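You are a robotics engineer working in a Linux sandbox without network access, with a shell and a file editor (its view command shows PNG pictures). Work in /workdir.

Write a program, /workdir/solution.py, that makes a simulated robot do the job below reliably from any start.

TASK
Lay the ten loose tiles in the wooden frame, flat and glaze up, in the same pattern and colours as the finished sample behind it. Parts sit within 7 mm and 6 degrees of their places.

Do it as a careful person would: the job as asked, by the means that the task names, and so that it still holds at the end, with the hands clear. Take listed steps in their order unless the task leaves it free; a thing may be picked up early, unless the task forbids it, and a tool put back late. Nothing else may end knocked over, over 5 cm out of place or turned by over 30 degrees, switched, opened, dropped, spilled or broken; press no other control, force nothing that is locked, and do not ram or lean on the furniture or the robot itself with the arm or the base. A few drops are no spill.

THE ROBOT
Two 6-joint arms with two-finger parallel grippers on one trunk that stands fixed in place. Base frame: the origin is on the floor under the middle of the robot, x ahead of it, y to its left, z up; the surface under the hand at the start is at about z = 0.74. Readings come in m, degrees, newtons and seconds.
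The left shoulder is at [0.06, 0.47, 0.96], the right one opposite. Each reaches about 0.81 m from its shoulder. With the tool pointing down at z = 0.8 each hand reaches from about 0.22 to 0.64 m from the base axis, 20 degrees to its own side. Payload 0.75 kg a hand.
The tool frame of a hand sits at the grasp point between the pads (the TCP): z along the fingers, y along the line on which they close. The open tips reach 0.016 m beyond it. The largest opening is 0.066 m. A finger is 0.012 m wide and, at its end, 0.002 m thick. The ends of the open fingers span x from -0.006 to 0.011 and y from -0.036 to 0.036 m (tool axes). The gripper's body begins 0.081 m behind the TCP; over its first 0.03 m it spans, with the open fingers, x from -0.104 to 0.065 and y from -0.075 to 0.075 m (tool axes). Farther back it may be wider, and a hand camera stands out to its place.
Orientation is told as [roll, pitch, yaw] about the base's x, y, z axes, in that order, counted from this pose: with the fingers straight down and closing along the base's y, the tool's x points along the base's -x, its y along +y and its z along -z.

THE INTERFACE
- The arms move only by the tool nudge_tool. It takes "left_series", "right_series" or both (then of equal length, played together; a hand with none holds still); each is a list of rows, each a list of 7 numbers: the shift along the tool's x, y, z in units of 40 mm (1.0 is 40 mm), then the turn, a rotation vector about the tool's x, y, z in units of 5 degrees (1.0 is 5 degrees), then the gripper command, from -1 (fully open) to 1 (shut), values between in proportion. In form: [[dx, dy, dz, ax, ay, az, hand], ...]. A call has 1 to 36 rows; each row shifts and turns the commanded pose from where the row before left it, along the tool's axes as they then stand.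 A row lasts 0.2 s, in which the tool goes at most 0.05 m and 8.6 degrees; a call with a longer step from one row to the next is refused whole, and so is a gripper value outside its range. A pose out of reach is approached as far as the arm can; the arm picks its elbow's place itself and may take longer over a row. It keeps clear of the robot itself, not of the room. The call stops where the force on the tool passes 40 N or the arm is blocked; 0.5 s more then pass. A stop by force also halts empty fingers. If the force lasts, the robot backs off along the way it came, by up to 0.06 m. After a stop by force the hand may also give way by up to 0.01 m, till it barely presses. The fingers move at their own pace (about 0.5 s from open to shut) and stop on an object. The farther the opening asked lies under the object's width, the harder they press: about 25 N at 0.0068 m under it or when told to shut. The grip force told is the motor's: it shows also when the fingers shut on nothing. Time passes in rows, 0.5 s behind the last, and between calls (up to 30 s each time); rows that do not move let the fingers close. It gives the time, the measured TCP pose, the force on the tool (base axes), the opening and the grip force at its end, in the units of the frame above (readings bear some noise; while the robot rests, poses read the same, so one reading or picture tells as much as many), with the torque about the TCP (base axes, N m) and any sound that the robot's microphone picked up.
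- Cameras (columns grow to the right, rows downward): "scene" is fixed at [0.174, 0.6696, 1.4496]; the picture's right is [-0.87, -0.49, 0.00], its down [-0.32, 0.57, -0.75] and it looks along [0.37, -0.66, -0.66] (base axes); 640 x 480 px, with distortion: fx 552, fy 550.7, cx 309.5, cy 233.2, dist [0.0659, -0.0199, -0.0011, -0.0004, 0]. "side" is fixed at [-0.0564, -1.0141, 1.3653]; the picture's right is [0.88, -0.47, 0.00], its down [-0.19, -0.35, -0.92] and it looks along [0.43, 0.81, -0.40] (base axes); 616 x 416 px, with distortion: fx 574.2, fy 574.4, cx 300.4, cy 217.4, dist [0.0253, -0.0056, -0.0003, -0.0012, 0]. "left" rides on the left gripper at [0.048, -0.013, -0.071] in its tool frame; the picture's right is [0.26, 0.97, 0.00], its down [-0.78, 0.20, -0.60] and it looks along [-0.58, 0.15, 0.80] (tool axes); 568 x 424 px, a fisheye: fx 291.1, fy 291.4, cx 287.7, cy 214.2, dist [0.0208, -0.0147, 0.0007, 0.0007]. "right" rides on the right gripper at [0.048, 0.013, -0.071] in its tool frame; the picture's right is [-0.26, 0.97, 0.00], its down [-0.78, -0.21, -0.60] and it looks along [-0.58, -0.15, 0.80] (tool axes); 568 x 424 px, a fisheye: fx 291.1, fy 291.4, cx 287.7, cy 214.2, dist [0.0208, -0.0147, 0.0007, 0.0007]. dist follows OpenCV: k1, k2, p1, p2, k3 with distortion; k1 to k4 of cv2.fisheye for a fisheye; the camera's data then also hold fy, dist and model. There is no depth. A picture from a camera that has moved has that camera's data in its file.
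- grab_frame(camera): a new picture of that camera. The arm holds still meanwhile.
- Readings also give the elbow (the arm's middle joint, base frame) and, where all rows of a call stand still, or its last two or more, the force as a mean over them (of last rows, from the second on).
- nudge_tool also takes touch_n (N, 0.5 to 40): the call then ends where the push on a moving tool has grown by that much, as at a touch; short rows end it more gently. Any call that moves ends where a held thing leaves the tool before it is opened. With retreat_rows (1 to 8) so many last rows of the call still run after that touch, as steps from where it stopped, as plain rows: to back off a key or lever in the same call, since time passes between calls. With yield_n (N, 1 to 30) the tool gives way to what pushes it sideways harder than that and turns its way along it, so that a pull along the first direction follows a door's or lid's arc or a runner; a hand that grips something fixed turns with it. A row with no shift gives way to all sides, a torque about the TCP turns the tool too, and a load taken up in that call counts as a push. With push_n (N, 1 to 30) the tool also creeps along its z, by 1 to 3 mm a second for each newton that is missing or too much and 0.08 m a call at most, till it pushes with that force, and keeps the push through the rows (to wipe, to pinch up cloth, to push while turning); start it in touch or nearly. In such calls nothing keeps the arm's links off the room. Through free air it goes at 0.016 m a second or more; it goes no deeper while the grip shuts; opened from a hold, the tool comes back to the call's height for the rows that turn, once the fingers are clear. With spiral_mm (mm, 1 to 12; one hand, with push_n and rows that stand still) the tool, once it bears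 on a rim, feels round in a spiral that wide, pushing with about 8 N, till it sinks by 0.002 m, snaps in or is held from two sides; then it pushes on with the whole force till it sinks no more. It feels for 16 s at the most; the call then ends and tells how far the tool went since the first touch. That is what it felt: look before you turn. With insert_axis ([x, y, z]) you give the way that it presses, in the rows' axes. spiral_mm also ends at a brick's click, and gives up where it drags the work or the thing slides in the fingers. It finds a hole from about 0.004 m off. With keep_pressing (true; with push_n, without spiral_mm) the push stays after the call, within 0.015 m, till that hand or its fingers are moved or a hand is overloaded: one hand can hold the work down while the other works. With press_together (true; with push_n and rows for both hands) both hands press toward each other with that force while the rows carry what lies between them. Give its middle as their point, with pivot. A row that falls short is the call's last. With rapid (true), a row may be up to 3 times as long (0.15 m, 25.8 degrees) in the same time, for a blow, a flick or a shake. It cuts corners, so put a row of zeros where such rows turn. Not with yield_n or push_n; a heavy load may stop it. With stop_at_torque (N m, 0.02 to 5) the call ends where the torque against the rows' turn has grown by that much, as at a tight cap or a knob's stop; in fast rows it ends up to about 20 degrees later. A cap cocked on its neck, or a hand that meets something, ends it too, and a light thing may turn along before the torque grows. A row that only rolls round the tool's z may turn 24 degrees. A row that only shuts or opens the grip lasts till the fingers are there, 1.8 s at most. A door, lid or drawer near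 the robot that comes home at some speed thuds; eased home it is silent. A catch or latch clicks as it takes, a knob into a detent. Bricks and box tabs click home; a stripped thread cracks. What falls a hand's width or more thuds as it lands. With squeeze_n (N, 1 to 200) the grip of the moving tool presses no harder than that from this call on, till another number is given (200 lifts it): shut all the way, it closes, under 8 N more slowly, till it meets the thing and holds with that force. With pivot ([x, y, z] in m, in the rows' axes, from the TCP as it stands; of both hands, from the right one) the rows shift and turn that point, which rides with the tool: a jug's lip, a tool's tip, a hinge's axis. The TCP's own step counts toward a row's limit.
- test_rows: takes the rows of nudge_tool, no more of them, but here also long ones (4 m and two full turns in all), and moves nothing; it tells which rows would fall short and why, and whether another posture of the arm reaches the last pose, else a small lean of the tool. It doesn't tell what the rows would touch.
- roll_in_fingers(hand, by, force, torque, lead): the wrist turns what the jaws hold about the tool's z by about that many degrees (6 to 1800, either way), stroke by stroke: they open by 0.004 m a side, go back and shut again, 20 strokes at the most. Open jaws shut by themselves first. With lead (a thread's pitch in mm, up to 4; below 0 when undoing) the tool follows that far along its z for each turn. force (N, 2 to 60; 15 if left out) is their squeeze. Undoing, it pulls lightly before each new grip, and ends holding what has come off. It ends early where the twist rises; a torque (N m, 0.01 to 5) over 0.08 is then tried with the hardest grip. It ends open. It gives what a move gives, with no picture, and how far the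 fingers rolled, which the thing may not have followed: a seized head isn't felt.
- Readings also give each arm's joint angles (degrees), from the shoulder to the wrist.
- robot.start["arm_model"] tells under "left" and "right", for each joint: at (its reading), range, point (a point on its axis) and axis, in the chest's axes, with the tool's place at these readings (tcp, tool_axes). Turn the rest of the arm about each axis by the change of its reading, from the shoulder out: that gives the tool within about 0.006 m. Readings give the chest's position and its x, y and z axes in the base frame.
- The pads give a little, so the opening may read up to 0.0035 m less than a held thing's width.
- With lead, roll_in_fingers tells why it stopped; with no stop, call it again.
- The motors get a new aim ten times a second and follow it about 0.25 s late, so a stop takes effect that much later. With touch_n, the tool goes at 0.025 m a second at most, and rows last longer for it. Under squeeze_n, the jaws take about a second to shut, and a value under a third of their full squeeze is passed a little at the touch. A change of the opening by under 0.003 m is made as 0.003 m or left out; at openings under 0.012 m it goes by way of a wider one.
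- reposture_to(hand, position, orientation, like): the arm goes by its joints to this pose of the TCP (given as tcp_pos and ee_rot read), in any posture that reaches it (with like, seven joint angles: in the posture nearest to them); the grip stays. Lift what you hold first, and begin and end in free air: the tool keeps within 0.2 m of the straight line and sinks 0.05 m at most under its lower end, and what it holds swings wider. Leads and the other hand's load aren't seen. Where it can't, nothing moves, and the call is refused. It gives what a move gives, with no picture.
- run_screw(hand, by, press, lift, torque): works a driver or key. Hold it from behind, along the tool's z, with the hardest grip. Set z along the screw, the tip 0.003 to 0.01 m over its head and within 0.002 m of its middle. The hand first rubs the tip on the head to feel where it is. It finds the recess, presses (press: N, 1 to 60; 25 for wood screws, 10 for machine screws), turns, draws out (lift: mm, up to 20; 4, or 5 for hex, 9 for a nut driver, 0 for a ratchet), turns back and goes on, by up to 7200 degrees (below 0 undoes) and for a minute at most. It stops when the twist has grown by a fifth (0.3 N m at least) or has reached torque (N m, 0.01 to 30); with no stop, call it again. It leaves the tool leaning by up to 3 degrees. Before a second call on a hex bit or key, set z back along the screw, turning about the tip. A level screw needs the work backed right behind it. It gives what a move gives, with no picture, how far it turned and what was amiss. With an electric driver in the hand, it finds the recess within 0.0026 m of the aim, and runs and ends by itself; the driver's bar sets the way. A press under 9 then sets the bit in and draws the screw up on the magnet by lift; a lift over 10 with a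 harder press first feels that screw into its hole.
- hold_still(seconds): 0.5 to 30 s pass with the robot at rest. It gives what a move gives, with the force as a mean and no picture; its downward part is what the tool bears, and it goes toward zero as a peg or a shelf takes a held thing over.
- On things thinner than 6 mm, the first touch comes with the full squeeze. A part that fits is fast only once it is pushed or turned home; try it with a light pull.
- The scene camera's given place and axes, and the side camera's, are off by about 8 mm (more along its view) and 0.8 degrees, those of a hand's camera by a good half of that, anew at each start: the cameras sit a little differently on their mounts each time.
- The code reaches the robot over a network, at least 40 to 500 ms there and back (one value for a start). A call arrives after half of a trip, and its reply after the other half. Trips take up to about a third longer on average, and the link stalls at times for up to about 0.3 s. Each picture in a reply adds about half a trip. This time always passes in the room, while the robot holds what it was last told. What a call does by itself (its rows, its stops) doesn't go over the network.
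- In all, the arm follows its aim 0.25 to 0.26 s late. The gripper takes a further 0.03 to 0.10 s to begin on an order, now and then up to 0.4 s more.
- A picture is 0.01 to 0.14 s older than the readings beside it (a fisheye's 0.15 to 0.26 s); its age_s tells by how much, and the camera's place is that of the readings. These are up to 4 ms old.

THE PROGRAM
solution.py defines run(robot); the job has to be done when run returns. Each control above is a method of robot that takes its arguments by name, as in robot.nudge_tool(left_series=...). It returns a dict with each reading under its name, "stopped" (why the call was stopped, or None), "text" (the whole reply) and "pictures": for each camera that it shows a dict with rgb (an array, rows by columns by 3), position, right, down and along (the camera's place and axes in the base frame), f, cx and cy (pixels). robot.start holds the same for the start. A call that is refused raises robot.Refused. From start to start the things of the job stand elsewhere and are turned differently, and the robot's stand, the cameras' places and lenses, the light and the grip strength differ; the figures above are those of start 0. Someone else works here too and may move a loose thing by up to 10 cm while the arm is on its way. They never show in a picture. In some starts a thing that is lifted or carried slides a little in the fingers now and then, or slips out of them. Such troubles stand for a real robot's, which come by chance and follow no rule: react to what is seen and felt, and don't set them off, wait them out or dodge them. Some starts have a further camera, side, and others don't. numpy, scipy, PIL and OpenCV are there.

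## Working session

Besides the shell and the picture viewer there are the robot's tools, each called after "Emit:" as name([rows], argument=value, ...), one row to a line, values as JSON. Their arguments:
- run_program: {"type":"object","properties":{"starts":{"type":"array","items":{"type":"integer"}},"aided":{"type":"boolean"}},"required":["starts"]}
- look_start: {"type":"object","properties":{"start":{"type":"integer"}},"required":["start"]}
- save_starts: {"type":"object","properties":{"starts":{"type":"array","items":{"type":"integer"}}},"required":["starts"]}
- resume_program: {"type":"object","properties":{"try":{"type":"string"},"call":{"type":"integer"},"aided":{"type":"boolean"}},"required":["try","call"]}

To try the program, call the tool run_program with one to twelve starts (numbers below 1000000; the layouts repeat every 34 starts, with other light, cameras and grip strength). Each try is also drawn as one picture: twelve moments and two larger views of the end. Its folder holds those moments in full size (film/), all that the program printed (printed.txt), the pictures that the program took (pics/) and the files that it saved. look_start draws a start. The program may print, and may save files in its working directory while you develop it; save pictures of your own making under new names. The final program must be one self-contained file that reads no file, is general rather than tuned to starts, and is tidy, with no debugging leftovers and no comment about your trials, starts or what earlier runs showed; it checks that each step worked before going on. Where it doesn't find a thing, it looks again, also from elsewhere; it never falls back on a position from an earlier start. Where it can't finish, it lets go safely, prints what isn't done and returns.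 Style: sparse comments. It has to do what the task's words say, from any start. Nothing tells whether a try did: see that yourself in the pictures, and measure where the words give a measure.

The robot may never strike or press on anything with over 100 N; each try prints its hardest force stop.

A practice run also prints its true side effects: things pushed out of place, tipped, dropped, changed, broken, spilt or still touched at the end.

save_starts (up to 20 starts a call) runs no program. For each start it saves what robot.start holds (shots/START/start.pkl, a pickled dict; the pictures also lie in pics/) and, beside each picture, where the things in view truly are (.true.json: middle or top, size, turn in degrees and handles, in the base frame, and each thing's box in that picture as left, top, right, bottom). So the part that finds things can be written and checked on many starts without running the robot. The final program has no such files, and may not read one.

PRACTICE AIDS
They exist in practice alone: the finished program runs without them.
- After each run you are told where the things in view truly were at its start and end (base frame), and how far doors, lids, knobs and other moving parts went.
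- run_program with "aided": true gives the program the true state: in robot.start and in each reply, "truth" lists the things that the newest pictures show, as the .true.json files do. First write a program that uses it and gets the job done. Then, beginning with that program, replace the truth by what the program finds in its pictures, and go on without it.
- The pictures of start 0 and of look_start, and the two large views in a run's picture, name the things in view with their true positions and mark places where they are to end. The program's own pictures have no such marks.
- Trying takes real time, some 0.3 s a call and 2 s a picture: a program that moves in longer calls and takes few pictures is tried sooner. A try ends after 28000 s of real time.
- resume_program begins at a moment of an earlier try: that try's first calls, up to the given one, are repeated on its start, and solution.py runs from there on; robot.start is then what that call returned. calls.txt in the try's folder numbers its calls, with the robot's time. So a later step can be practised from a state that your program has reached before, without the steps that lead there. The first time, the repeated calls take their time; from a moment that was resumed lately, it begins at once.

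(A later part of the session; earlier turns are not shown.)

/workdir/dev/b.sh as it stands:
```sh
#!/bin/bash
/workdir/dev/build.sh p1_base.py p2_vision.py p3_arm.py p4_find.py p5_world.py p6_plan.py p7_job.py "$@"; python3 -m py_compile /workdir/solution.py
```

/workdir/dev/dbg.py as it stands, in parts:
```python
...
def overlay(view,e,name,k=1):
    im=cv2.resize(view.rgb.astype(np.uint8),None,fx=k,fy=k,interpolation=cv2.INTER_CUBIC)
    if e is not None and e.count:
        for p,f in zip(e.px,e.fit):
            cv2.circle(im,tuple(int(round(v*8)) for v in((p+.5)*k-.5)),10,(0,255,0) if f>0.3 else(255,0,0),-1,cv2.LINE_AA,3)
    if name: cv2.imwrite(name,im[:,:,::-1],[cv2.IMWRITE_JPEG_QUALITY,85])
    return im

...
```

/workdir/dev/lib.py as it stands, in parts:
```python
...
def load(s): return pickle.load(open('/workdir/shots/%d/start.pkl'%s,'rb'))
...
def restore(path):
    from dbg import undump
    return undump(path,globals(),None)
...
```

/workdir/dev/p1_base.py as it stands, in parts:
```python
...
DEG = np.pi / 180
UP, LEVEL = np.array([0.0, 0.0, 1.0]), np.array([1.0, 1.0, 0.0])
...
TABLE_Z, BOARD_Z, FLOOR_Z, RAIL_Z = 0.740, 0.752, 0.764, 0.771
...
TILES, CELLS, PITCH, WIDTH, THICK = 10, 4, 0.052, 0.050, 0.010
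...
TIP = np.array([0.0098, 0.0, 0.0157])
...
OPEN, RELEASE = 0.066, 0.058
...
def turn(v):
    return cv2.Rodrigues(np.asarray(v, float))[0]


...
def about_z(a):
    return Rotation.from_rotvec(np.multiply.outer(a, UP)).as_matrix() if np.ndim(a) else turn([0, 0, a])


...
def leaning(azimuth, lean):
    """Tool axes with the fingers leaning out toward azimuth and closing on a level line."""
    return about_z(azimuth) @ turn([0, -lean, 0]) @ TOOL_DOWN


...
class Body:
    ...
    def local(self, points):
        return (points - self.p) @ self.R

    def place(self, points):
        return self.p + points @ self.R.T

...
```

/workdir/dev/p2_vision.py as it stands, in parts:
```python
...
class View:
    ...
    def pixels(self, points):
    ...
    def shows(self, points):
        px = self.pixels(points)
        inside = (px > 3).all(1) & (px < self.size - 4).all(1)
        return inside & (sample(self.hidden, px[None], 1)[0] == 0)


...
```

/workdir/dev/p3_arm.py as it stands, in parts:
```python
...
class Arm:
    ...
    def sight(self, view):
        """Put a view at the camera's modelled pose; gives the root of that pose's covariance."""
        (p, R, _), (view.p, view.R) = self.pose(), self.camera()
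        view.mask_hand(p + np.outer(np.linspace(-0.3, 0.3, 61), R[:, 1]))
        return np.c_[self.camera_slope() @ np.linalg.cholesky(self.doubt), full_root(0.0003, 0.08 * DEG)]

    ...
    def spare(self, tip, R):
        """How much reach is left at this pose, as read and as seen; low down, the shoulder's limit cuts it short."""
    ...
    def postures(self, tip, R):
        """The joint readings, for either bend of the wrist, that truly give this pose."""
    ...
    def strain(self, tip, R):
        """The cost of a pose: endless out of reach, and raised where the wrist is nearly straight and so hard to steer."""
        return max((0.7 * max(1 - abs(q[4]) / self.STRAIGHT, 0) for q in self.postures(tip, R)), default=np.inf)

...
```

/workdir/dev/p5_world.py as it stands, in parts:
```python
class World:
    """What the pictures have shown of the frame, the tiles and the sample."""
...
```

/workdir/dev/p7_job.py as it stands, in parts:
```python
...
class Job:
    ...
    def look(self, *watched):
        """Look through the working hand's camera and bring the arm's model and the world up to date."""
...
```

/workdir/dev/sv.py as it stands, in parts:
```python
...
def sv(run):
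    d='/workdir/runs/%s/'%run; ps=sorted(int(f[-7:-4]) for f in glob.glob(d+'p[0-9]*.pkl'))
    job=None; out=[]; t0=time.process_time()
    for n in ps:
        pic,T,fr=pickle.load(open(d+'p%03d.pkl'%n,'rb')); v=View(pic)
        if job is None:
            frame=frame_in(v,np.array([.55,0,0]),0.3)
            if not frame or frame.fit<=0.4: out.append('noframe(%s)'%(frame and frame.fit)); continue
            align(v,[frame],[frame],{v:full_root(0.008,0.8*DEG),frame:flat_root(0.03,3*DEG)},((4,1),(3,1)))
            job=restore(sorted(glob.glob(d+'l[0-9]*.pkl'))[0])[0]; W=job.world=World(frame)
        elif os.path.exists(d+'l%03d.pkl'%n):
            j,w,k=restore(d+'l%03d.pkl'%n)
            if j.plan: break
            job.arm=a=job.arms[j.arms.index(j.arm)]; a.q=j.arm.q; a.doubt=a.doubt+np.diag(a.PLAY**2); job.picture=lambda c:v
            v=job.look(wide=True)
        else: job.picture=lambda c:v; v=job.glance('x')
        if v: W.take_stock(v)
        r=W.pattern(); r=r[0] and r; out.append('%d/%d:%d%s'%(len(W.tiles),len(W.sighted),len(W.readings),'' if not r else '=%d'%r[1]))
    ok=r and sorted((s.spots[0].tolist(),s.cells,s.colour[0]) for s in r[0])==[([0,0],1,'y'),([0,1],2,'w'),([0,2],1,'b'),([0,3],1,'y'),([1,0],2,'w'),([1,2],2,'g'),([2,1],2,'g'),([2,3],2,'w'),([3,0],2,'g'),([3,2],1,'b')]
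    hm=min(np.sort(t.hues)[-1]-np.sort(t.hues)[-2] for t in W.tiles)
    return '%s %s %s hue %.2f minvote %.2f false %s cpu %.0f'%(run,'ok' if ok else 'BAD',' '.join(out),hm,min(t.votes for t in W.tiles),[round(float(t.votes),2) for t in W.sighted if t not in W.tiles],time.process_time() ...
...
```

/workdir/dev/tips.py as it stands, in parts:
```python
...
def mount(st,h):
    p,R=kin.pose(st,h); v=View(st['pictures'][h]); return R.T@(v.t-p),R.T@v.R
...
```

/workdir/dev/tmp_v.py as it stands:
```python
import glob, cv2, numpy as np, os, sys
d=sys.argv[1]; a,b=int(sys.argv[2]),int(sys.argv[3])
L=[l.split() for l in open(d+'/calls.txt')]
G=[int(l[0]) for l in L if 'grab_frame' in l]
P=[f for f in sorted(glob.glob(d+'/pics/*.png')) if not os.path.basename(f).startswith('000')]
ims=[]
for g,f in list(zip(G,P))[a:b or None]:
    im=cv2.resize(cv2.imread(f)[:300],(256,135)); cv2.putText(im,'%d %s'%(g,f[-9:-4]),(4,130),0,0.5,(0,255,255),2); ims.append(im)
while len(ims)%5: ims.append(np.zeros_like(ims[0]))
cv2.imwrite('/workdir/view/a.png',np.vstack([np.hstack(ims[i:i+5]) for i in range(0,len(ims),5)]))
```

View /workdir/view/a.png

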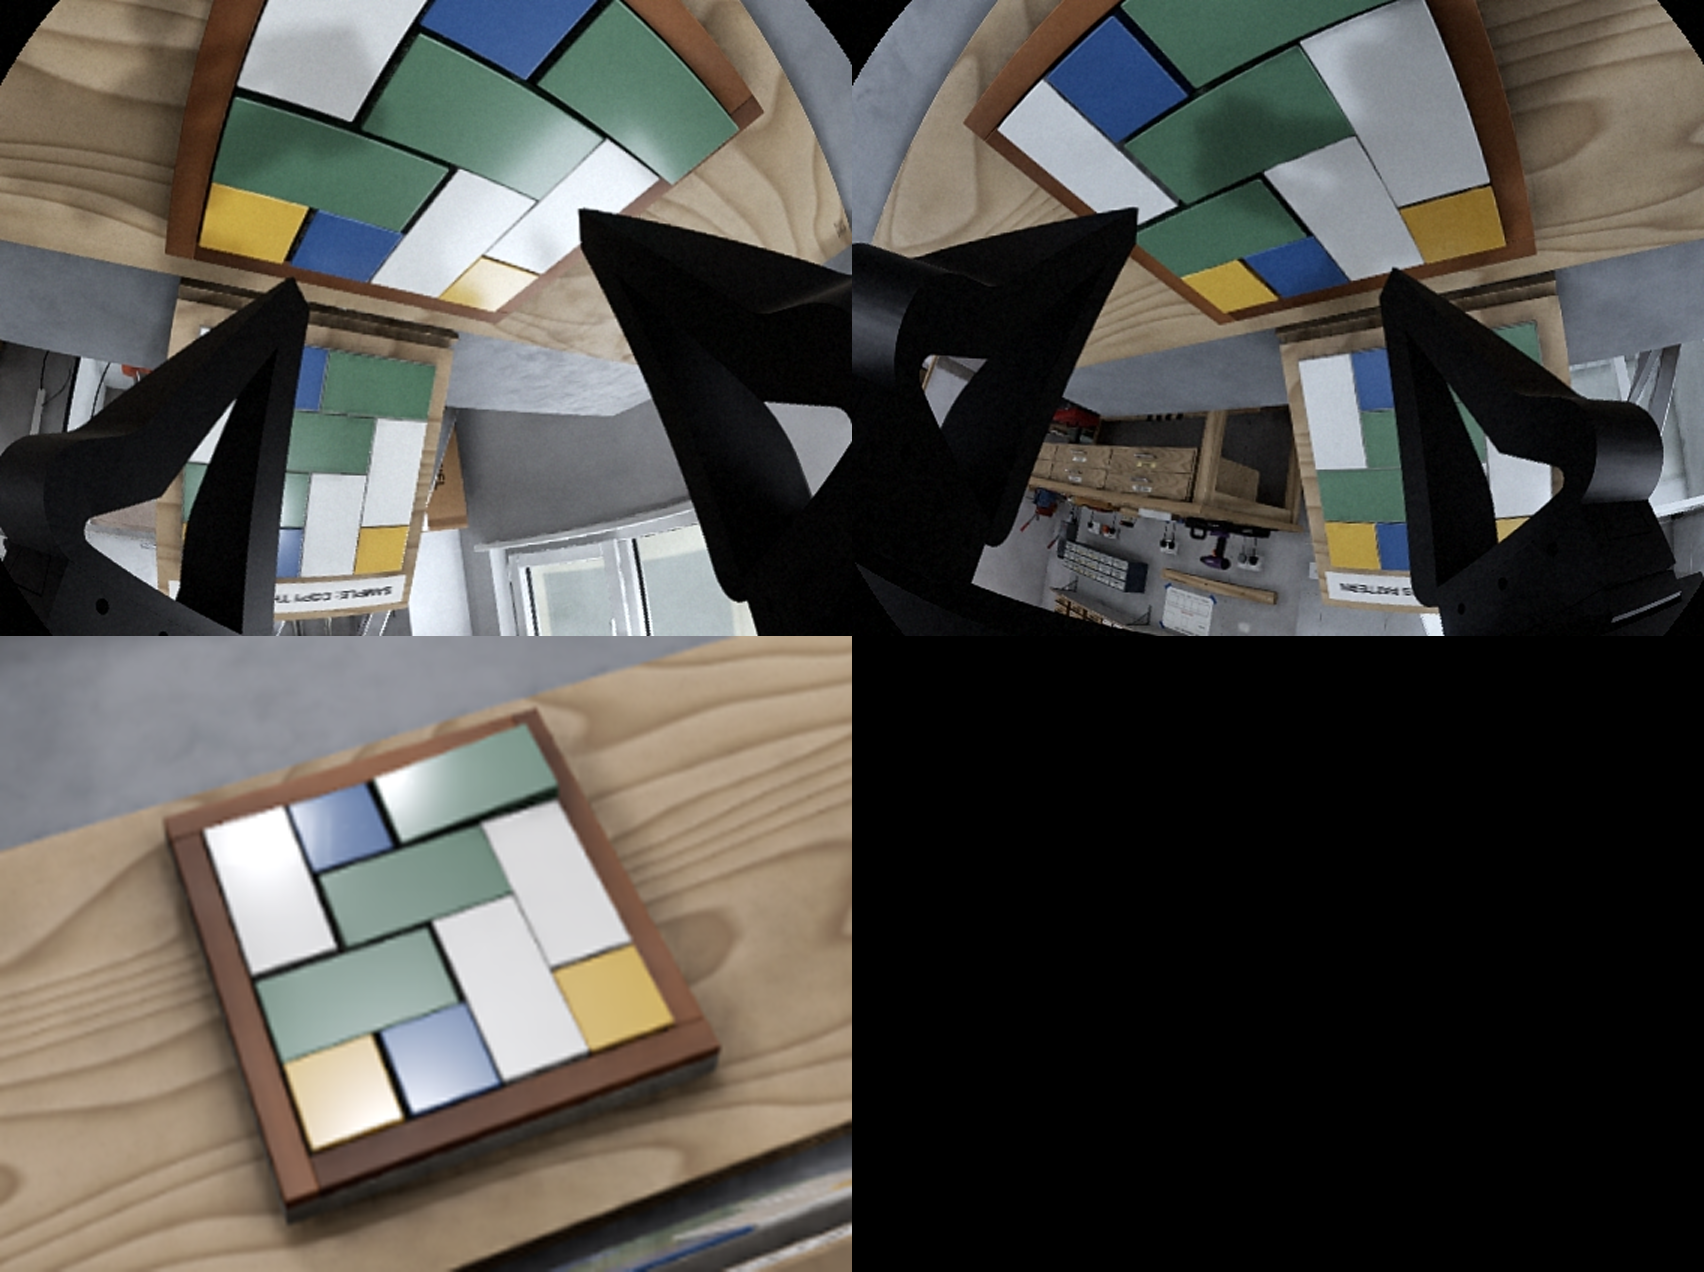

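```bash
cd /workdir/dev && cat o.py; echo ---; cat fm.py | head -40; sed -i "/wrapm(Job, 'drag'/d" h1.py && ./b.sh h1.py && tail -3 ../solution.py; sed -n 1,300p p3_arm.py
```

```text
---
from lib import *
import glob
def get(run,n):
    d='/workdir/runs/%s/'%run
    j,w,k=restore(d+'l%03d.pkl'%n); pic,T,fr=pickle.load(open(d+'p%03d.pkl'%n,'rb'))
    return j,w,k,pic,T,fr
if __name__=='__main__':
    ims=[]
    for run,n in [('016_start13',47),('016_start2',300),('016_start11',None),('016_start6',None),('016_start3',None),('016_start9',None)]:
        if n is None:
            want={'016_start11':0,'016_start6':0.066,'016_start3':0.058,'016_start9':0}[run]
            for f in sorted(glob.glob('/workdir/runs/%s/l[0-9]*.pkl'%run))[30:]:
                j=restore(f)[0]
                if abs(j.arm.gap-want)<0.001: n=int(f[-7:-4]); break
        j,w,k,pic,T,fr=get(run,n); v=View(pic); a=j.arm; a.sight(v); p,R,_=a.pose()
        im=(255*(v.rgb/255)**0.5).astype(np.uint8).copy()
        for px in v.pixels(p+hand_points(round(a.gap,3))@R.T): cv2.circle(im,tuple(px.astype(int)),1,(255,0,0),-1)
        cs,_=cv2.findContours(v.hidden.astype(np.uint8),cv2.RETR_LIST,cv2.CHAIN_APPROX_NONE); cv2.drawContours(im,cs,-1,(0,255,255),1)
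        cv2.putText(im,'%s %d %s %.0f'%(run,n,a.name,a.gap*1e3),(5,415),0,0.6,(0,255,0),2)
        ims.append(cv2.resize(im,(568,424)))
    cv2.imwrite('/workdir/view/a.png',np.vstack([np.hstack(ims[k:k+2]) for k in range(0,6,2)])[:,:,::-1])
        L(traceback.format_exc()); print(traceback.format_exc()[-600:])
    L('END cpu', time.process_time() - t0)
    print('calls', robot.n, 'clock', robot.clock)
class Friction:
    """Per joint, the reading minus the command: a usual part, a part of this posture, and one by direction."""

    DRIFT = np.array([0.05, 0.2, 0.2, 0.1, 0.1, 0.1]) * DEG
    NOISE = np.array([0.03, 0.05, 0.08, 0.45, 0.45, 0.45]) * DEG

    def __init__(self):
        self.parts = np.array([[0, 1.3, 0, 0, 0, 0], np.zeros(6), [-0.13, -0.9, -0.33, -0.25, -0.2, -0.2]]).T * DEG
        doubt = np.array([[0.05, 0.3, 0.2, 0.1, 0.1, 0.1], self.DRIFT / DEG, [0.04, 0.15, 0.1, 0.1, 0.1, 0.1]]).T * DEG
        self.doubt = doubt[:, :, None] ** 2 * np.eye(3)

    def lag(self, way, load):
        return (self.terms(way, load) * self.parts).sum(1)

    @staticmethod
    def terms(way, load):
        scale = np.array([1, load, 1, 1, 1, 1])
        return np.c_[scale, np.ones(6), way * scale]

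    def travel(self, angle):
        keep = np.exp(-(angle + 0.3 * DEG) / (15 * DEG))
        self.parts[:, 1] *= keep
        self.doubt = self.doubt * np.outer([1, keep, 1], [1, keep, 1])
        self.doubt[:, 1, 1] += (1 - keep ** 2) * self.DRIFT ** 2

    def learn(self, way, load, lag, moved):
        h = self.terms(way, load)
        pull = (self.doubt @ h[..., None])[..., 0]
        gain = pull / ((pull * h).sum(1) + self.NOISE ** 2)[:, None] * moved[:, None]
        self.parts += gain * np.clip(lag - self.lag(way, load), -DEG, DEG)[:, None]
        self.doubt -= gain[:, :, None] * pull[:, None]


class Arm:
    """One arm: its joint model, what the pictures have shown about that model's errors, and its moves."""

    # Joint offsets, camera mount shift and turn, shift of the arm's base, shift of the tool that the joints make up.
    DOUBT = np.r_[np.array([1.5, 1, 1, 4, 3, 4]) * DEG, [0.005] * 3, [0.5 * DEG] * 3, 0.014, 0.014, 0.004, [0.002] * 3]
    PLAY = np.r_[np.array([0.06, 0.06, 0.06, 0.15, 0.15, 0.15]) * DEG, np.zeros(12)]
    MARGIN = np.array([5, 0.7, 14, 5, 5, 5]) * DEG
    GIVE, STRAIGHT = 0.15 * DEG, 14 * DEG

    def __init__(self, robot, name):
        self.robot, self.name = robot, name
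        model = robot.start["arm_model"][name]
        self.joints = [i for i, (low, high) in enumerate(model["range"]) if high > low]
        axes, chest = np.array(robot.start["chest axes"]).T, np.array(robot.start["chest position"])
        self.zero = np.array(model["at"])[self.joints] * DEG
        self.low, self.high = np.array(model["range"])[self.joints].T * DEG + [self.MARGIN, -self.MARGIN]
        self.pivots = np.array(model["point"])[self.joints] @ axes.T + chest
        self.axes = np.array(model["axis"])[self.joints] @ axes.T
        self.axes /= np.linalg.norm(self.axes, axis=1)[:, None]
        self.home = (axes @ model["tcp"] + chest, Rotation.from_matrix(axes @ np.array(model["tool_axes"]).T).as_matrix())
        self.shoulder = self.pivots[1]
        self.side = np.sign(self.shoulder[1])
        self.hand = np.linalg.norm(self.home[0] - self.pivots[4])
        self.upper, self.fore = np.linalg.norm(np.diff(self.pivots[[1, 2, 4]], axis=0), axis=1)
        elbow = self.forward(self.high)[3][2] - self.shoulder
        self.droop = np.arccos(elbow[2] / self.upper)
        self.error, self.origin, root = np.zeros(18), np.zeros(3), np.diag(self.DOUBT)
        # The errors turn the hand by degrees, yet hardly shift fingertips that point down ahead of the shoulder.
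        ahead = self.postures(self.shoulder + [0.45, 0, -0.17], TOOL_DOWN)[0]
        root[15:] -= self.slope(ahead)[:3] @ root[:6]
        self.doubt = root @ root.T
        self.friction, self.grip, self.way, self.adrift = Friction(), OPEN, np.ones(6), True
        self.read(robot.start)
        self.command, self.aim = self.q, self.forward(self.q)[:2]
        view = View(robot.start["pictures"][name])
        self.mount = (self.aim[1].T @ (view.p - self.aim[0]), self.aim[1].T @ view.R)

    def forward(self, q):
        R, t, axes, pivots = np.eye(3), np.zeros(3), [], []
        for axis, pivot, angle in zip(self.axes, self.pivots, q - self.zero):
            axes.append(R @ axis)
            pivots.append(R @ pivot + t)
            Q = turn(axis * angle)
            t, R = t + R @ (pivot - Q @ pivot), R @ Q
        return R @ self.home[0] + t, R @ self.home[1], np.array(axes), np.array(pivots)

    def slope(self, q):
        p, _, axes, pivots = self.forward(q)
        return np.vstack([np.cross(axes, p - pivots).T, axes.T])

    def pose(self, q=None, error=None):
        """True place of TIP, true tool axes, and their Jacobian."""
        q, error = self.q if q is None else q, self.error if error is None else error
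        J = self.slope(q)
        p, R, axes, pivots = self.forward(q + error[:6] + np.linalg.solve(J.T @ J + 1e-4 * np.eye(6), error[15:] @ J[:3]))
        p = p + R @ TIP
        return p + error[12:15], R, np.vstack([np.cross(axes, p - pivots).T, axes.T])

    @property
    def shift(self):
        return self.error[12:15] + self.error[15:]

    @property
    def tip(self):
        return self.pose()[0]

    def camera(self, error=None):
        error = self.error if error is None else error
        p, R, _ = self.pose(error=error)
        return p + R @ (self.mount[0] + error[6:9] - TIP), R @ turn(error[9:12]) @ self.mount[1]

    def camera_slope(self):
        p, R = self.camera()
        moved = [self.camera(self.error + 1e-5 * d) for d in np.eye(18)]
        return np.array([np.r_[a - p, turn_of(B @ R.T)] for a, B in moved]).T * 1e5

    def sight(self, view):
        """Put a view at the camera's modelled pose; gives the root of that pose's covariance."""
        (p, R, _), (view.p, view.R) = self.pose(), self.camera()
        view.mask_hand(p + np.outer(np.linspace(-0.3, 0.3, 61), R[:, 1]))
        return np.c_[self.camera_slope() @ np.linalg.cholesky(self.doubt), full_root(0.0003, 0.08 * DEG)]

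    def learn(self, moved, narrow=None):
        """Take over how far a picture moved the view that sight gave."""
        root = np.linalg.cholesky(self.doubt)
        self.error = self.error + root @ moved[:18]
        if narrow is not None:
            self.doubt = root @ narrow[:18] @ narrow[:18].T @ root.T

    def learn_tip(self, seen):
        """Fit the camera's mount to where it sees TIP, given in the camera's axes."""
        arm = turn(self.error[9:12]) @ self.mount[1] @ seen
        slope = np.c_[np.zeros((3, 6)), np.eye(3), np.cross(np.eye(3), arm).T, np.zeros((3, 6))]
        gain = self.doubt @ slope.T @ np.linalg.inv(slope @ self.doubt @ slope.T + np.eye(3) * 0.0004 ** 2)
        self.error = self.error + gain @ (TIP - self.mount[0] - self.error[6:9] - arm)
        self.doubt = self.doubt - gain @ slope @ self.doubt

    def read(self, state):
        """Take the joint readings, refined by the TCP's, which are rounded apart from them."""
        self.state, self.gap = state, state[self.name + "_finger_gap"]
        q = np.array(state[self.name + "_joint angles"])[self.joints] * DEG
        R = Rotation.from_euler("xyz", state[self.name + "_ee_rot"], degrees=True).as_matrix() @ TOOL_DOWN
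        p, Q, axes, pivots = self.forward(q)
        J = np.vstack([6 * np.cross(axes, p - pivots).T, axes.T])
        miss = np.r_[6 * (state[self.name + "_tcp_pos"] - p), turn_of(R @ Q.T)]
        self.q = q + np.linalg.solve(J.T @ J + np.eye(6), J.T @ miss)

    def spare(self, tip, R):
        """How much reach is left at this pose, as read and as seen; low down, the shoulder's limit cuts it short."""
        wrist, left = tip - R @ (TIP + UP * self.hand) - self.shoulder, np.inf
        for shift, droop in ((self.shift, self.droop + self.error[1]), (self.origin, self.droop + DEG)):
            out, up = np.linalg.norm(wrist[..., :2] - shift[:2], axis=-1), wrist[..., 2] - shift[2]
            tilt = np.minimum(np.arctan2(out, up), droop)
            left = np.minimum(left, self.fore - np.hypot(out - self.upper * np.sin(tilt), up - self.upper * np.cos(tilt)))
        return left

    def find_origin(self, spot):
        """Place the robot's base among the things seen; the readings are truest of fingertips that point down."""
        q = self.approach(spot, TOOL_DOWN, self.q, list(range(6)))
        self.origin = (self.pose(q)[0] - self.pose(q, 0 * self.error)[0]) * LEVEL

    def approach(self, tip, R, q, free):
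        """Set the free joints, within their limits, for the tip's place first and the tool's turn second."""
        weight = np.array([1.0] * 3 + [0.02 if len(free) > 3 else 0] * 3)
        for _ in range(40):
            p, Q, J = self.pose(q)
            miss, joints = np.r_[tip - p, turn_of(R @ Q.T)] * weight, free
            for _ in range(2):
                A, step = J[:, joints] * weight[:, None], np.zeros(6)
                step[joints] = np.linalg.solve(A.T @ A + 1e-8 * np.eye(len(joints)), A.T @ miss)
                joints = [j for j in joints if not (q[j] <= self.low[j] and step[j] < 0 or q[j] >= self.high[j] and step[j] > 0)]
            q = np.clip(q + step * min(1, 0.4 / (np.abs(step).max() + 1e-12)), self.low, self.high)
            if np.abs(step).max() < 1e-4:
                break
        return q

    def postures(self, tip, R):
        """The joint readings, for either bend of the wrist, that truly give this pose."""
        wrist = tip - R @ (TIP + UP * self.hand) - self.shoulder - self.shift
        q = np.array([-self.side * bearing(wrist), 35 * DEG, 80 * DEG, 0, 0, 0]) - self.error[:6]
        for _ in range(12):
            _, _, axes, pivots = self.forward(q + self.error[:6])
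            J = np.cross(axes[:3], pivots[4] - pivots[:3]).T
            step = np.linalg.solve(J.T @ J + 1e-7 * np.eye(3), J.T @ (wrist + self.shoulder - pivots[4]))
            q[:3] += step * min(1, 0.5 / (np.abs(step).max() + 1e-12))
            q[2] = max(q[2], self.low[2])
        _, Q, axes, _ = self.forward(q + self.error[:6])
        side = np.cross(axes[3], axes[4])
        basis = np.array([axes[3], axes[4], side]).T
        M = basis.T @ R @ Q.T @ basis
        found = []
        for sign in (1, -1):
            bend = [np.arctan2(sign * M[1, 0], -sign * M[2, 0]), sign * np.arccos(np.clip(M[0, 0], -1, 1)),
                    np.arctan2(sign * M[0, 1], sign * M[0, 2])]
            goal = self.approach(tip, R, wrap(q + np.r_[0, 0, 0, bend]), list(range(6)))
            p, Q1, _ = self.pose(goal)
            if np.linalg.norm(p - tip) < 0.001 and np.linalg.norm(turn_of(Q1 @ R.T)) < 2 * DEG:
                found.append(goal)
        return found

    def strain(self, tip, R):
        """The cost of a pose: endless out of reach, and raised where the wrist is nearly straight and so hard to steer."""
        return max((0.7 * max(1 - abs(q[4]) / self.STRAIGHT, 0) for q in self.postures(tip, R)), default=np.inf)

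    def route(self, tip, R, start, step=0.025):
        """Joint targets that take the tip along a straight line while the tool turns as evenly as it can to R."""
        p, R0, _ = self.pose(start)
        swing, options = turn_of(R @ R0.T), []
        for goal in self.postures(tip, R):
            n = int(max(np.linalg.norm(tip - p) / step, np.abs(goal - start).max() / (8 * DEG))) + 1
            path, q, worst = [], start, 0
            for s in np.arange(1, n) / n:
                Q = turn(swing * s) @ R0
                q = self.approach(p + (tip - p) * s, Q, np.r_[q[:3], start[3] + (goal[3] - start[3]) * s, q[4:]], [0, 1, 2, 4, 5])
                worst = max(worst, np.linalg.norm(turn_of(self.pose(q)[1] @ Q.T)))
                path.append(q)
            if np.abs(q - goal).max() > 40 * DEG:
                path = [self.approach(p + (tip - p) * s, R, start + (goal - start) * s, [0, 1, 2]) for s in np.arange(1, n) / n]
                worst += 60 * DEG
            options.append((worst + 0.03 * np.abs(goal - start).max() + 0.3 * max(abs(goal[3]) - 100 * DEG, 0), path + [goal]))
        if not options:
            raise Upset("out of reach")
        return min(options, key=lambda option: option[0])[1]

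    def line(self, tip, step=0.006):
        """Joint targets for a short straight move with the wrist at rest, as its joints stick and slip."""
        p, R, _ = self.pose()
        n = int(np.linalg.norm(tip - p) / step) + 1
        return [self.approach(p + (tip - p) * k / n, R, self.q, [0, 1, 2]) for k in range(1, n + 1)]

    def send(self, commands):
        """Play joint commands as rows of tool steps, splitting any that are too long."""
        squeeze = float(np.clip(1 - 2 * self.grip / OPEN, -1, 1))
        rows = []
        for command in commands:
            (p, R), (p1, R1) = self.aim, self.forward(command)[:2]
            spin = turn_of(R.T @ R1)
            n = int(max(np.linalg.norm(p1 - p) / 0.045, np.linalg.norm(spin) / (8 * DEG))) + 1
            for _ in range(n):
                rows.append([*map(float, np.r_[R.T @ (p1 - p) / 0.04, spin / (5 * DEG)] / n), squeeze])
                R = R @ turn(spin / n)
            self.command, self.aim = command, (p1, R1)
        for first in range(0, len(rows), 36):
            self.read(self.robot.nudge_tool(**{self.name + "_series": rows[first:first + 36]}))
            if self.state["stopped"] or "out of reach" in self.state["text"]:
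                self.command, self.aim, self.adrift = self.q, self.forward(self.q)[:2], True
                raise Upset(self.state["stopped"] or "the arm fell short")

    def anchor(self):
        """At the start and after a stop the commanded pose is unknown; a move to the present pose makes it known again."""
        pose = [self.state[self.name + key] for key in ("_tcp_pos", "_ee_rot", "_joint angles")]
        self.adrift = False
        self.read(self.robot.reposture_to(hand=self.name, position=pose[0], orientation=pose[1], like=pose[2]))
        self.command, self.aim = self.q, self.forward(self.q)[:2]

    def load(self, q):
        return np.linalg.norm((self.forward(q)[3][4] - self.shoulder)[:2]) / 0.55

    def trail(self):
        """How far the joints trail their commands; the stiff first one by no more than its friction, so that no push builds up."""
        lag = self.q - self.command
        lag[0] = np.clip(lag[0], self.friction.lag(1, 1)[0] - self.GIVE, self.friction.lag(-1, 1)[0] + self.GIVE)
        return lag

    def follow(self, path, free=True):
        """Run through joint targets, leading each joint by its friction, and learn that friction in free air."""
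        travel = np.abs(path - self.q).max(0)
        self.friction.travel(travel[:3].max())
        self.doubt = self.doubt + np.diag(self.PLAY ** 2) * min(1, 0.1 + travel.max() / (20 * DEG))
        commands, before, lag, moved = [], self.q, self.trail(), np.zeros(6, bool)
        goes_on = travel < (0 if free else 1.5 * DEG)
        for q in path:
            moves = np.abs(q - before) > 0.03 * DEG
            goes_on &= ~moves | (np.sign(q - before) == self.way)
            self.way, moved = np.where(moves, np.sign(q - before), self.way), moved | moves
            lag = np.where(moves & ~goes_on, self.friction.lag(self.way, self.load(q)), lag)
            commands.append(q - lag)
            before = np.where(moves, q, before)
        self.send(commands + commands[-1:])
        if abs(self.q[4]) < self.STRAIGHT and travel[3:].max() > DEG:
            self.read(self.robot.hold_still(seconds=5))  # a straight wrist is slow to come to rest
        if free:
            self.friction.learn(self.way, self.load(self.q), self.q - self.command, moved)

    def fingers(self, opening):
        """Ease off whatever the hand presses on, then open or shut it."""
        if np.abs(self.q - self.command - self.trail()).max() > 0.1 * DEG:
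            self.send([self.q - self.trail()])
        self.grip = opening
        self.send([self.command])
```

Emit:
run_program(starts=[480099], aided=true)

```text
start 480099: the program ran to its end; ended at 572 s after 420 calls; force stops 0; side effects: none; picture: runs/038_start480099/film.png
truly, at the start (base frame, m): oblong tile middle [0.465, 0.245, 0.757], turned -87.0 degrees; square tile middle [0.5, 0.36, 0.757], turned -85.0 degrees; oblong tile middle [0.55, -0.225, 0.757], turned -92.0 degrees; oblong tile middle [0.635, 0.245, 0.757], turned -93.0 degrees; oblong tile middle [0.635, -0.225, 0.757], turned -88.0 degrees; oblong tile middle [0.45, -0.21, 0.757], turned -175.0 degrees; oblong tile middle [0.55, 0.245, 0.757], turned -91.0 degrees; square tile middle [0.595, 0.36, 0.757], turned -94.0 degrees; square tile middle [0.595, -0.34, 0.757], turned -87.0 degrees; square tile middle [0.5, -0.34, 0.757], turned -96.0 degrees; wooden frame middle [0.545, 0.01, 0.761], turned -90.0 degrees; tile kit board middle [0.555, 0.01, 0.746], turned -90.0 degrees
truly, at the end (base frame, m): oblong tile middle [0.468, 0.062, 0.769], turned -90.0 degrees; square tile middle [0.467, -0.014, 0.769], turned -90.0 degrees; oblong tile middle [0.598, 0.037, 0.769], turned 1.0 degrees; oblong tile middle [0.548, 0.087, 0.769], turned 0.0 degrees; oblong tile middle [0.574, -0.043, 0.769], turned -90.0 degrees; oblong tile middle [0.493, -0.068, 0.769], turned 180.0 degrees; oblong tile middle [0.522, 0.011, 0.769], turned -88.0 degrees; square tile middle [0.624, 0.088, 0.769], turned -90.0 degrees; square tile middle [0.624, -0.014, 0.769], turned -90.0 degrees; square tile middle [0.624, -0.068, 0.769], turned -90.0 degrees
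All tiles are laid.
calls 420 clock 572.4
```

```bash
cd /workdir && cp dev/fallback_029.py solution.py && python dev/tmp_v.py runs/037_start480099 -45 0; grep -n reposture runs/037_start480099/calls.txt; cat dev/lib.py; cat runs/037_start480099/pics/518_left.json
```

```text
1:1 0.9 s reposture_to
3:3 5.7 s reposture_to
import pickle,json,time,os,sys
for f in('p1_base.py','p2_vision.py','p3_arm.py','p4_find.py','p5_world.py','p6_plan.py','p7_job.py'):
    if os.path.exists('/workdir/dev/'+f): exec(compile(open('/workdir/dev/'+f).read(),f,'exec'))
from dbg import overlay
np.set_printoptions(precision=2,suppress=True,linewidth=200)
COLS=['green','blue','white','white','green','white','green','yellow','blue','yellow']
def load(s): return pickle.load(open('/workdir/shots/%d/start.pkl'%s,'rb'))
def true_world(s):
    best=None
    for c in('scene','side','left','right'):
        f='/workdir/shots/%d/pics/000_%s.true.json'%(s,c)
        if not os.path.exists(f): continue
        T=json.load(open(f))['things']; t=[x for x in T if x['name'] in('oblong tile','square tile')]; fr=[x for x in T if x['name']=='wooden frame']
        if len(t)==10 and fr: return [Tile(x['centre'],x['yaw']*DEG,c,1+(x['size'][0]>0.07)) for x,c in zip(t,COLS)],Frame(fr[0]['centre'],0)
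    return None
def restore(path):
    from dbg import undump
    return undump(path,globals(),None)
def restore_old(path):
    d=pickle.load(open(path,'rb')); s=int(path.split('_start')[1].split('/')[0])
    st=load(s if os.path.exists('/workdir/shots/%d'%s) else 0)
    class Rb: start=st
    job=Job(Rb); fr=Frame(d['frame']['p'],0); fr.R=d['frame']['R']; w=job.world=World(Frame(d['board']['p']-[0.01,0,0],bearing(d['board']['R'][:,0]))); w.frame=fr
    for t in d['tiles']:
        T=Tile(t['p'],0,t['colour'],t['cells']); T.R,T.flat,T.found=t['R'],t['flat'],t['found']; T.carrier=fr if T.flat and w.level(T.p)==FLOOR_Z else None; w.tiles.append(T)
    for a in job.arms:
        a.error,a.q=d['arms'][a.name]['error'],d['arms'][a.name]['q']; a.command=a.q; a.aim=a.forward(a.q)[:2]
        if a.name==d['arm']: job.arm=a
    pl=job.plan=Planner.__new__(Planner); pl.world,pl.arms,pl.arm,pl.rng,pl.slots=w,job.arms,job.arm,np.random.default_rng(0),[]
    for x in d['slots']:
        S=Slot(x['cells'],x['colour']); S.tile,S.done,S.tries,S.widened=w.tiles[x['tile']],x['done'],x['tries'],x['widened']; pl.slots.append(S)
    return job,pl.slots[d['slot']]
{"position": [0.4455, 0.1012, 0.9286], "right": [0.489, 0.8649, -0.1138], "down": [0.5032, -0.1732, 0.8467], "along": [0.7125, -0.4712, -0.5199], "f": 291.1, "cx": 287.7, "cy": 214.2, "fy": 291.4, "dist": [0.0208, -0.0147, 0.0007, 0.0007], "model": "fisheye", "age_s": 0.202}
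```

View /workdir/view/a.png

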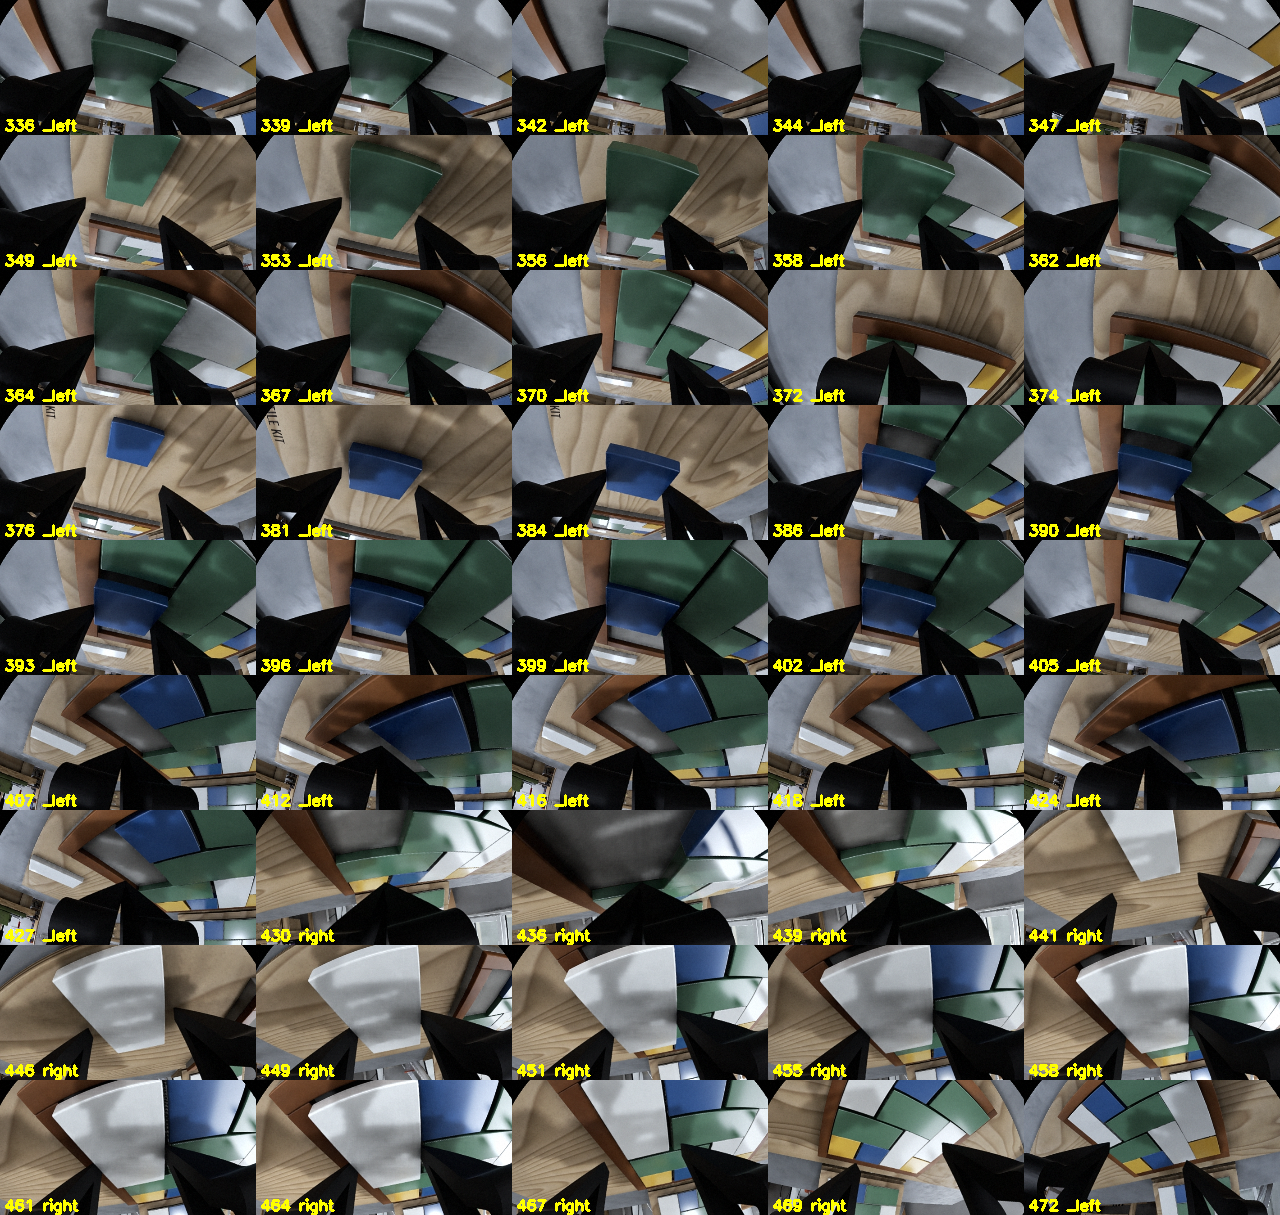

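```bash
cd /workdir/dev && cat o_prop.py; cat > cov.py <<'E'
from lib import *
import glob
run='/workdir/runs/038_start480099/'
f=sorted(glob.glob(run+'l[0-9]*.pkl'))[-1]
j=restore(f)[0]; W=j.world
V={}
for g in sorted(glob.glob(run+'p[0-9]*.pkl'))[-2:]:
    pic=pickle.load(open(g,'rb'))[0]; jj=restore(g.replace('/p','/l'))[0]; v=View(pic); jj.arm.sight(v); V[jj.arm.name]=v
def cover(arm,dx,dy,h,az,lean,far=0):
    tip,R=np.r_[W.frame.p[:2]+[dx,dy*arm.side],h],leaning(-arm.side*az*DEG,lean*DEG)
    sp=arm.spare(tip+[far,0,0],R)
    v=V[arm.name]; e=arm.error
    v.p,v.R=tip+R@(arm.mount[0]+e[6:9]-TIP),R@turn(e[9:12])@arm.mount[1]
    out=[];res=[]
    for t in W.tiles:
        P=t.place(t.rim*1.1+UP*THICK/2); out.append(v.shows(P).mean())
        res.append(np.linalg.norm(v.pixels(t.p+UP*0.005)-v.pixels(t.p+UP*0.012)))
    return np.array(out),np.array(res),sp,v.p-W.frame.p,arm.strain(tip,R) if far==0 else 0
if __name__=='__main__':
    print([tuple(np.round(W.frame.local(t.p)[:2]*1e3).astype(int).tolist()) for t in W.tiles])
    for a in j.arms: print(a.name,*cover(a,-0.04,0.05,0.87,45,25))
    R=[]
    for s in itertools.product((-0.14,-0.11,-0.08,-0.05,-0.02),(-0.03,0,0.03,0.06,0.09,0.12),(0.85,0.87,0.9,0.93),(0,20,45,70,90),(0,12,25,35)):
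        c=[cover(a,*s,far=0.05) for a in j.arms]
        if min(x[2] for x in c)<0.02: continue
        R.append((min(x[0].min() for x in c),np.mean([x[0].mean() for x in c]),min(x[1].min() for x in c),np.mean([x[1].mean() for x in c]),s,c[0][3]))
    R.sort(key=lambda r:-(r[0]+r[1]+0.03*r[3]))
    for r in R[:30]: print(np.array(r[:4]),r[4],r[5])
E
time python cov.py
```

```text
_berth, _snug, _set = Planner.berth, Planner.snug, Job.set_down
BAD = {'slot': None, 'seen': [], 'rng': np.random.default_rng(5)}
def berth(self, slot):
    b, room = _berth(self, slot)
    return (b + BAD['off'], room) if BAD['slot'] is slot else (b, room)
def snug(self, arm, slot, landing, hold):
    return landing if BAD['slot'] is slot else _snug(self, arm, slot, landing, hold)
def set_down(self, slot):
    plan, w = self.plan, self.world
    l = plan.landing(self.arm, self.held, self.hold, plan.spots(slot), self.arm.pose()[1], 0.0015)
    if slot in BAD['seen'] or not l.lined or l.cost > 0.9:
        return _set(self, slot)
    b = _berth(plan, slot)[0]; opts = []
    for k in range(4):
        way = heading(k * np.pi / 2)
        for d in np.arange(0.002, 0.014, 0.0005):
            if clearance(b + way * d + slot.tile.rim @ about_z(w.frame.yaw + slot.yaw).T - UP * 0.02, w.walls(slot.tile, FLOOR_Z)) < -0.0025:
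                opts.append(way * d); break
    BAD['seen'].append(slot)
    if not opts: return _set(self, slot)
    BAD['slot'], BAD['off'] = slot, opts[BAD['rng'].integers(len(opts))]
    self.robot.log('BAD', BAD['off'] * 1e3)
    try: _set(self, slot)
    finally: BAD['slot'] = None
    self.inspect(); self.inspected = False
Planner.berth, Planner.snug, Job.set_down = berth, snug, set_down
[(-24, 2), (78, -23), (52, 27), (28, -52), (2, 78), (-79, -24), (-53, -77), (78, -77), (-78, 52), (78, 79)]
left [1.   1.   0.97 0.87 0.87 0.93 0.87 1.   0.42 1.  ] [6.3  6.04 6.37 6.23 6.07 6.7  6.68 5.74 4.15 6.5 ] 0.06507516111632572 [-0.1   0.1   0.17] 0.0
right [1.   1.   1.   1.   0.9  0.5  0.47 1.   0.9  1.  ] [6.66 6.6  6.53 6.78 6.64 5.61 4.   6.89 7.33 6.01] 0.05488699108998796 [-0.1  -0.09  0.17] 0.0
[1.   1.   4.94 5.63] (-0.14, -0.03, 0.9, 20, 35) [-0.23 -0.01  0.19]
[1.   1.   4.88 5.59] (-0.14, 0, 0.9, 20, 35) [-0.23  0.02  0.19]
[1.   1.   4.82 5.56] (-0.14, 0.03, 0.9, 20, 35) [-0.23  0.05  0.19]
[1.   1.   4.55 4.96] (-0.14, -0.03, 0.93, 20, 35) [-0.23 -0.01  0.22]
[0.98 1.   4.66 5.53] (-0.14, 0.06, 0.9, 45, 35) [-0.21  0.12  0.19]
[1.   1.   4.51 4.92] (-0.14, 0, 0.93, 20, 35) [-0.23  0.02  0.22]
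[0.98 1.   4.52 5.41] (-0.14, 0.09, 0.9, 45, 35) [-0.21  0.15  0.19]
[1.   1.   4.12 4.77] (-0.14, 0.12, 0.93, 45, 35) [-0.21  0.18  0.22]
[0.98 1.   4.47 4.91] (-0.14, 0.03, 0.93, 20, 35) [-0.23  0.05  0.22]
[0.97 1.   4.38 5.28] (-0.14, 0.12, 0.9, 45, 35) [-0.21  0.18  0.19]
[0.93 1.   4.74 5.52] (-0.14, 0.06, 0.9, 20, 35) [-0.23  0.08  0.19]
[0.9  0.99 5.65 6.68] (-0.11, -0.03, 0.87, 20, 35) [-0.2  -0.01  0.16]
[0.93 1.   4.4  5.03] (-0.14, 0.12, 0.93, 90, 35) [-0.15  0.21  0.22]
[0.92 0.99 4.56 5.46] (-0.11, 0.12, 0.9, 45, 35) [-0.18  0.18  0.19]
[0.9  0.99 4.7  5.62] (-0.14, 0.12, 0.9, 90, 35) [-0.15  0.21  0.19]
[0.9  0.99 4.42 4.9 ] (-0.14, 0.06, 0.93, 20, 35) [-0.23  0.08  0.22]
[0.88 0.99 4.8  5.67] (-0.11, 0.12, 0.9, 90, 35) [-0.12  0.21  0.19]
[0.9  0.99 4.23 4.84] (-0.14, 0.09, 0.93, 45, 35) [-0.21  0.15  0.22]
[0.87 0.99 4.79 5.64] (-0.14, 0.03, 0.9, 45, 35) [-0.21  0.09  0.19]
[0.87 0.97 5.03 6.3 ] (-0.11, 0.09, 0.87, 45, 35) [-0.18  0.15  0.16]
[0.9  0.98 4.24 4.63] (-0.08, 0.12, 0.93, 70, 25) [-0.12  0.19  0.23]
[0.88 0.99 4.12 4.61] (-0.11, 0.09, 0.93, 45, 25) [-0.17  0.14  0.23]
[0.83 0.98 5.22 6.48] (-0.11, 0.06, 0.87, 45, 35) [-0.18  0.12  0.16]
[0.82 0.98 5.47 6.57] (-0.11, 0.03, 0.87, 20, 35) [-0.2   0.05  0.16]
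[0.85 0.98 4.89 5.71] (-0.08, 0.12, 0.9, 90, 35) [-0.09  0.21  0.19]
[0.87 0.99 4.16 4.61] (-0.11, 0.12, 0.93, 45, 25) [-0.17  0.17  0.23]
[0.87 0.98 4.29 4.82] (-0.14, 0.09, 0.93, 90, 25) [-0.15  0.17  0.23]
[0.87 0.98 4.22 4.61] (-0.14, 0.06, 0.93, 45, 25) [-0.2   0.11  0.23]
[0.83 0.98 4.94 5.85] (-0.14, 0.09, 0.9, 90, 35) [-0.15  0.18  0.19]
[0.85 0.99 4.18 4.84] (-0.14, 0.12, 0.93, 70, 35) [-0.18  0.2   0.22]
real	0m4.784s
user	0m4.849s
sys	0m0.088s
```

```bash
cd /workdir/dev && cat > r37.py <<'E'
from lib import *
import glob
d='/workdir/runs/037_start480099/'
G=[int(l.split()[0]) for l in open(d+'calls.txt') if 'grab_frame' in l]
P=dict(zip(G,[f for f in sorted(glob.glob(d+'pics/*.png')) if not os.path.basename(f).startswith('000')]))
def pic(n):
    p=json.load(open(P[n][:-3]+'json')); p['rgb']=cv2.imread(P[n])[:,:,::-1]; return p
def pose_arm(j,n,gap):
    p=pic(n); a=j.arm=j.arms['right' in P[n]]; v=View(p)
    R=v.R@a.mount[1].T; tip=v.p-R@a.mount[0]+R@TIP
    e=a.error; a.error=0*e; qs=a.postures(tip,R); a.error=e
    a.q=min(qs,key=lambda q:abs(q[3])); a.gap=gap; a.doubt=a.doubt+np.diag(a.PLAY**2)*2
    j.picture=lambda c:View(p)
END=[(467,65,-90),(469,-15,-90),(597,38,1),(546,89,0),(574,-42,-90),(494,-67,180),(521,13,-90),(623,89,-90),(624,-13,-90),(624,-67,-90)]
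def job():
    j=restore(sorted(glob.glob('/workdir/runs/038_start480099/l[0-9]*.pkl'))[-1])[0]; W=j.world; j.stirred=[]
    T=[]
    for x,y,a in END:
        p=W.frame.place(np.array([x-545,y-10,5])/1e3); t=min(W.tiles,key=lambda t:np.linalg.norm(t.p-p)); t.p=p; t.R=about_z(a*DEG+W.frame.yaw); T.append(t)
    return j,W,T
def say(n,W,t): print(n,np.round(W.frame.local(t.p)*1e3,1),'tilt %.1f'%(t.tilt/DEG),'flat',t.flat,'found',t.found,'fit %.2f/%d'%(t.fit,t.shown),'top %.1f'%((t.place(t.corners)[:,2].max()-FLOOR_Z-THICK)*1e3))
if __name__=='__main__':
    ims=[]
    _o=World.observe
    def ob(w,view,*a,**k):
        e=_o(w,view,*a,**k); ims.append(overlay(view,e,None,1.5)); return e
    World.observe=ob
    j,W,T=job(); g=T[0]; T[1].found=T[5].found=False
    g.p=g.p-[0,0.002,0]; j.stirred=[g]
    for n,gap in((370,RELEASE),(372,0),(374,0)):
        pose_arm(j,n,gap)
        try: j.look(g)
        except Upset as e: print(e)
        say(n,W,g)
    cv2.imwrite('/workdir/view/a.png',np.vstack([np.hstack(ims[:2]),np.hstack([ims[2],0*ims[2]])])[:,:,::-1])
E
python r37.py
```

```text
370 [-78.4  53.5   7.4] tilt 4.0 flat False found True fit 0.74/30 top 6.2
372 [-79.3  55.1   5. ] tilt 0.0 flat True found True fit 0.60/4 top 0.0
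374 [-79.5  55.2   5. ] tilt 0.0 flat True found True fit 0.56/4 top 0.0
```

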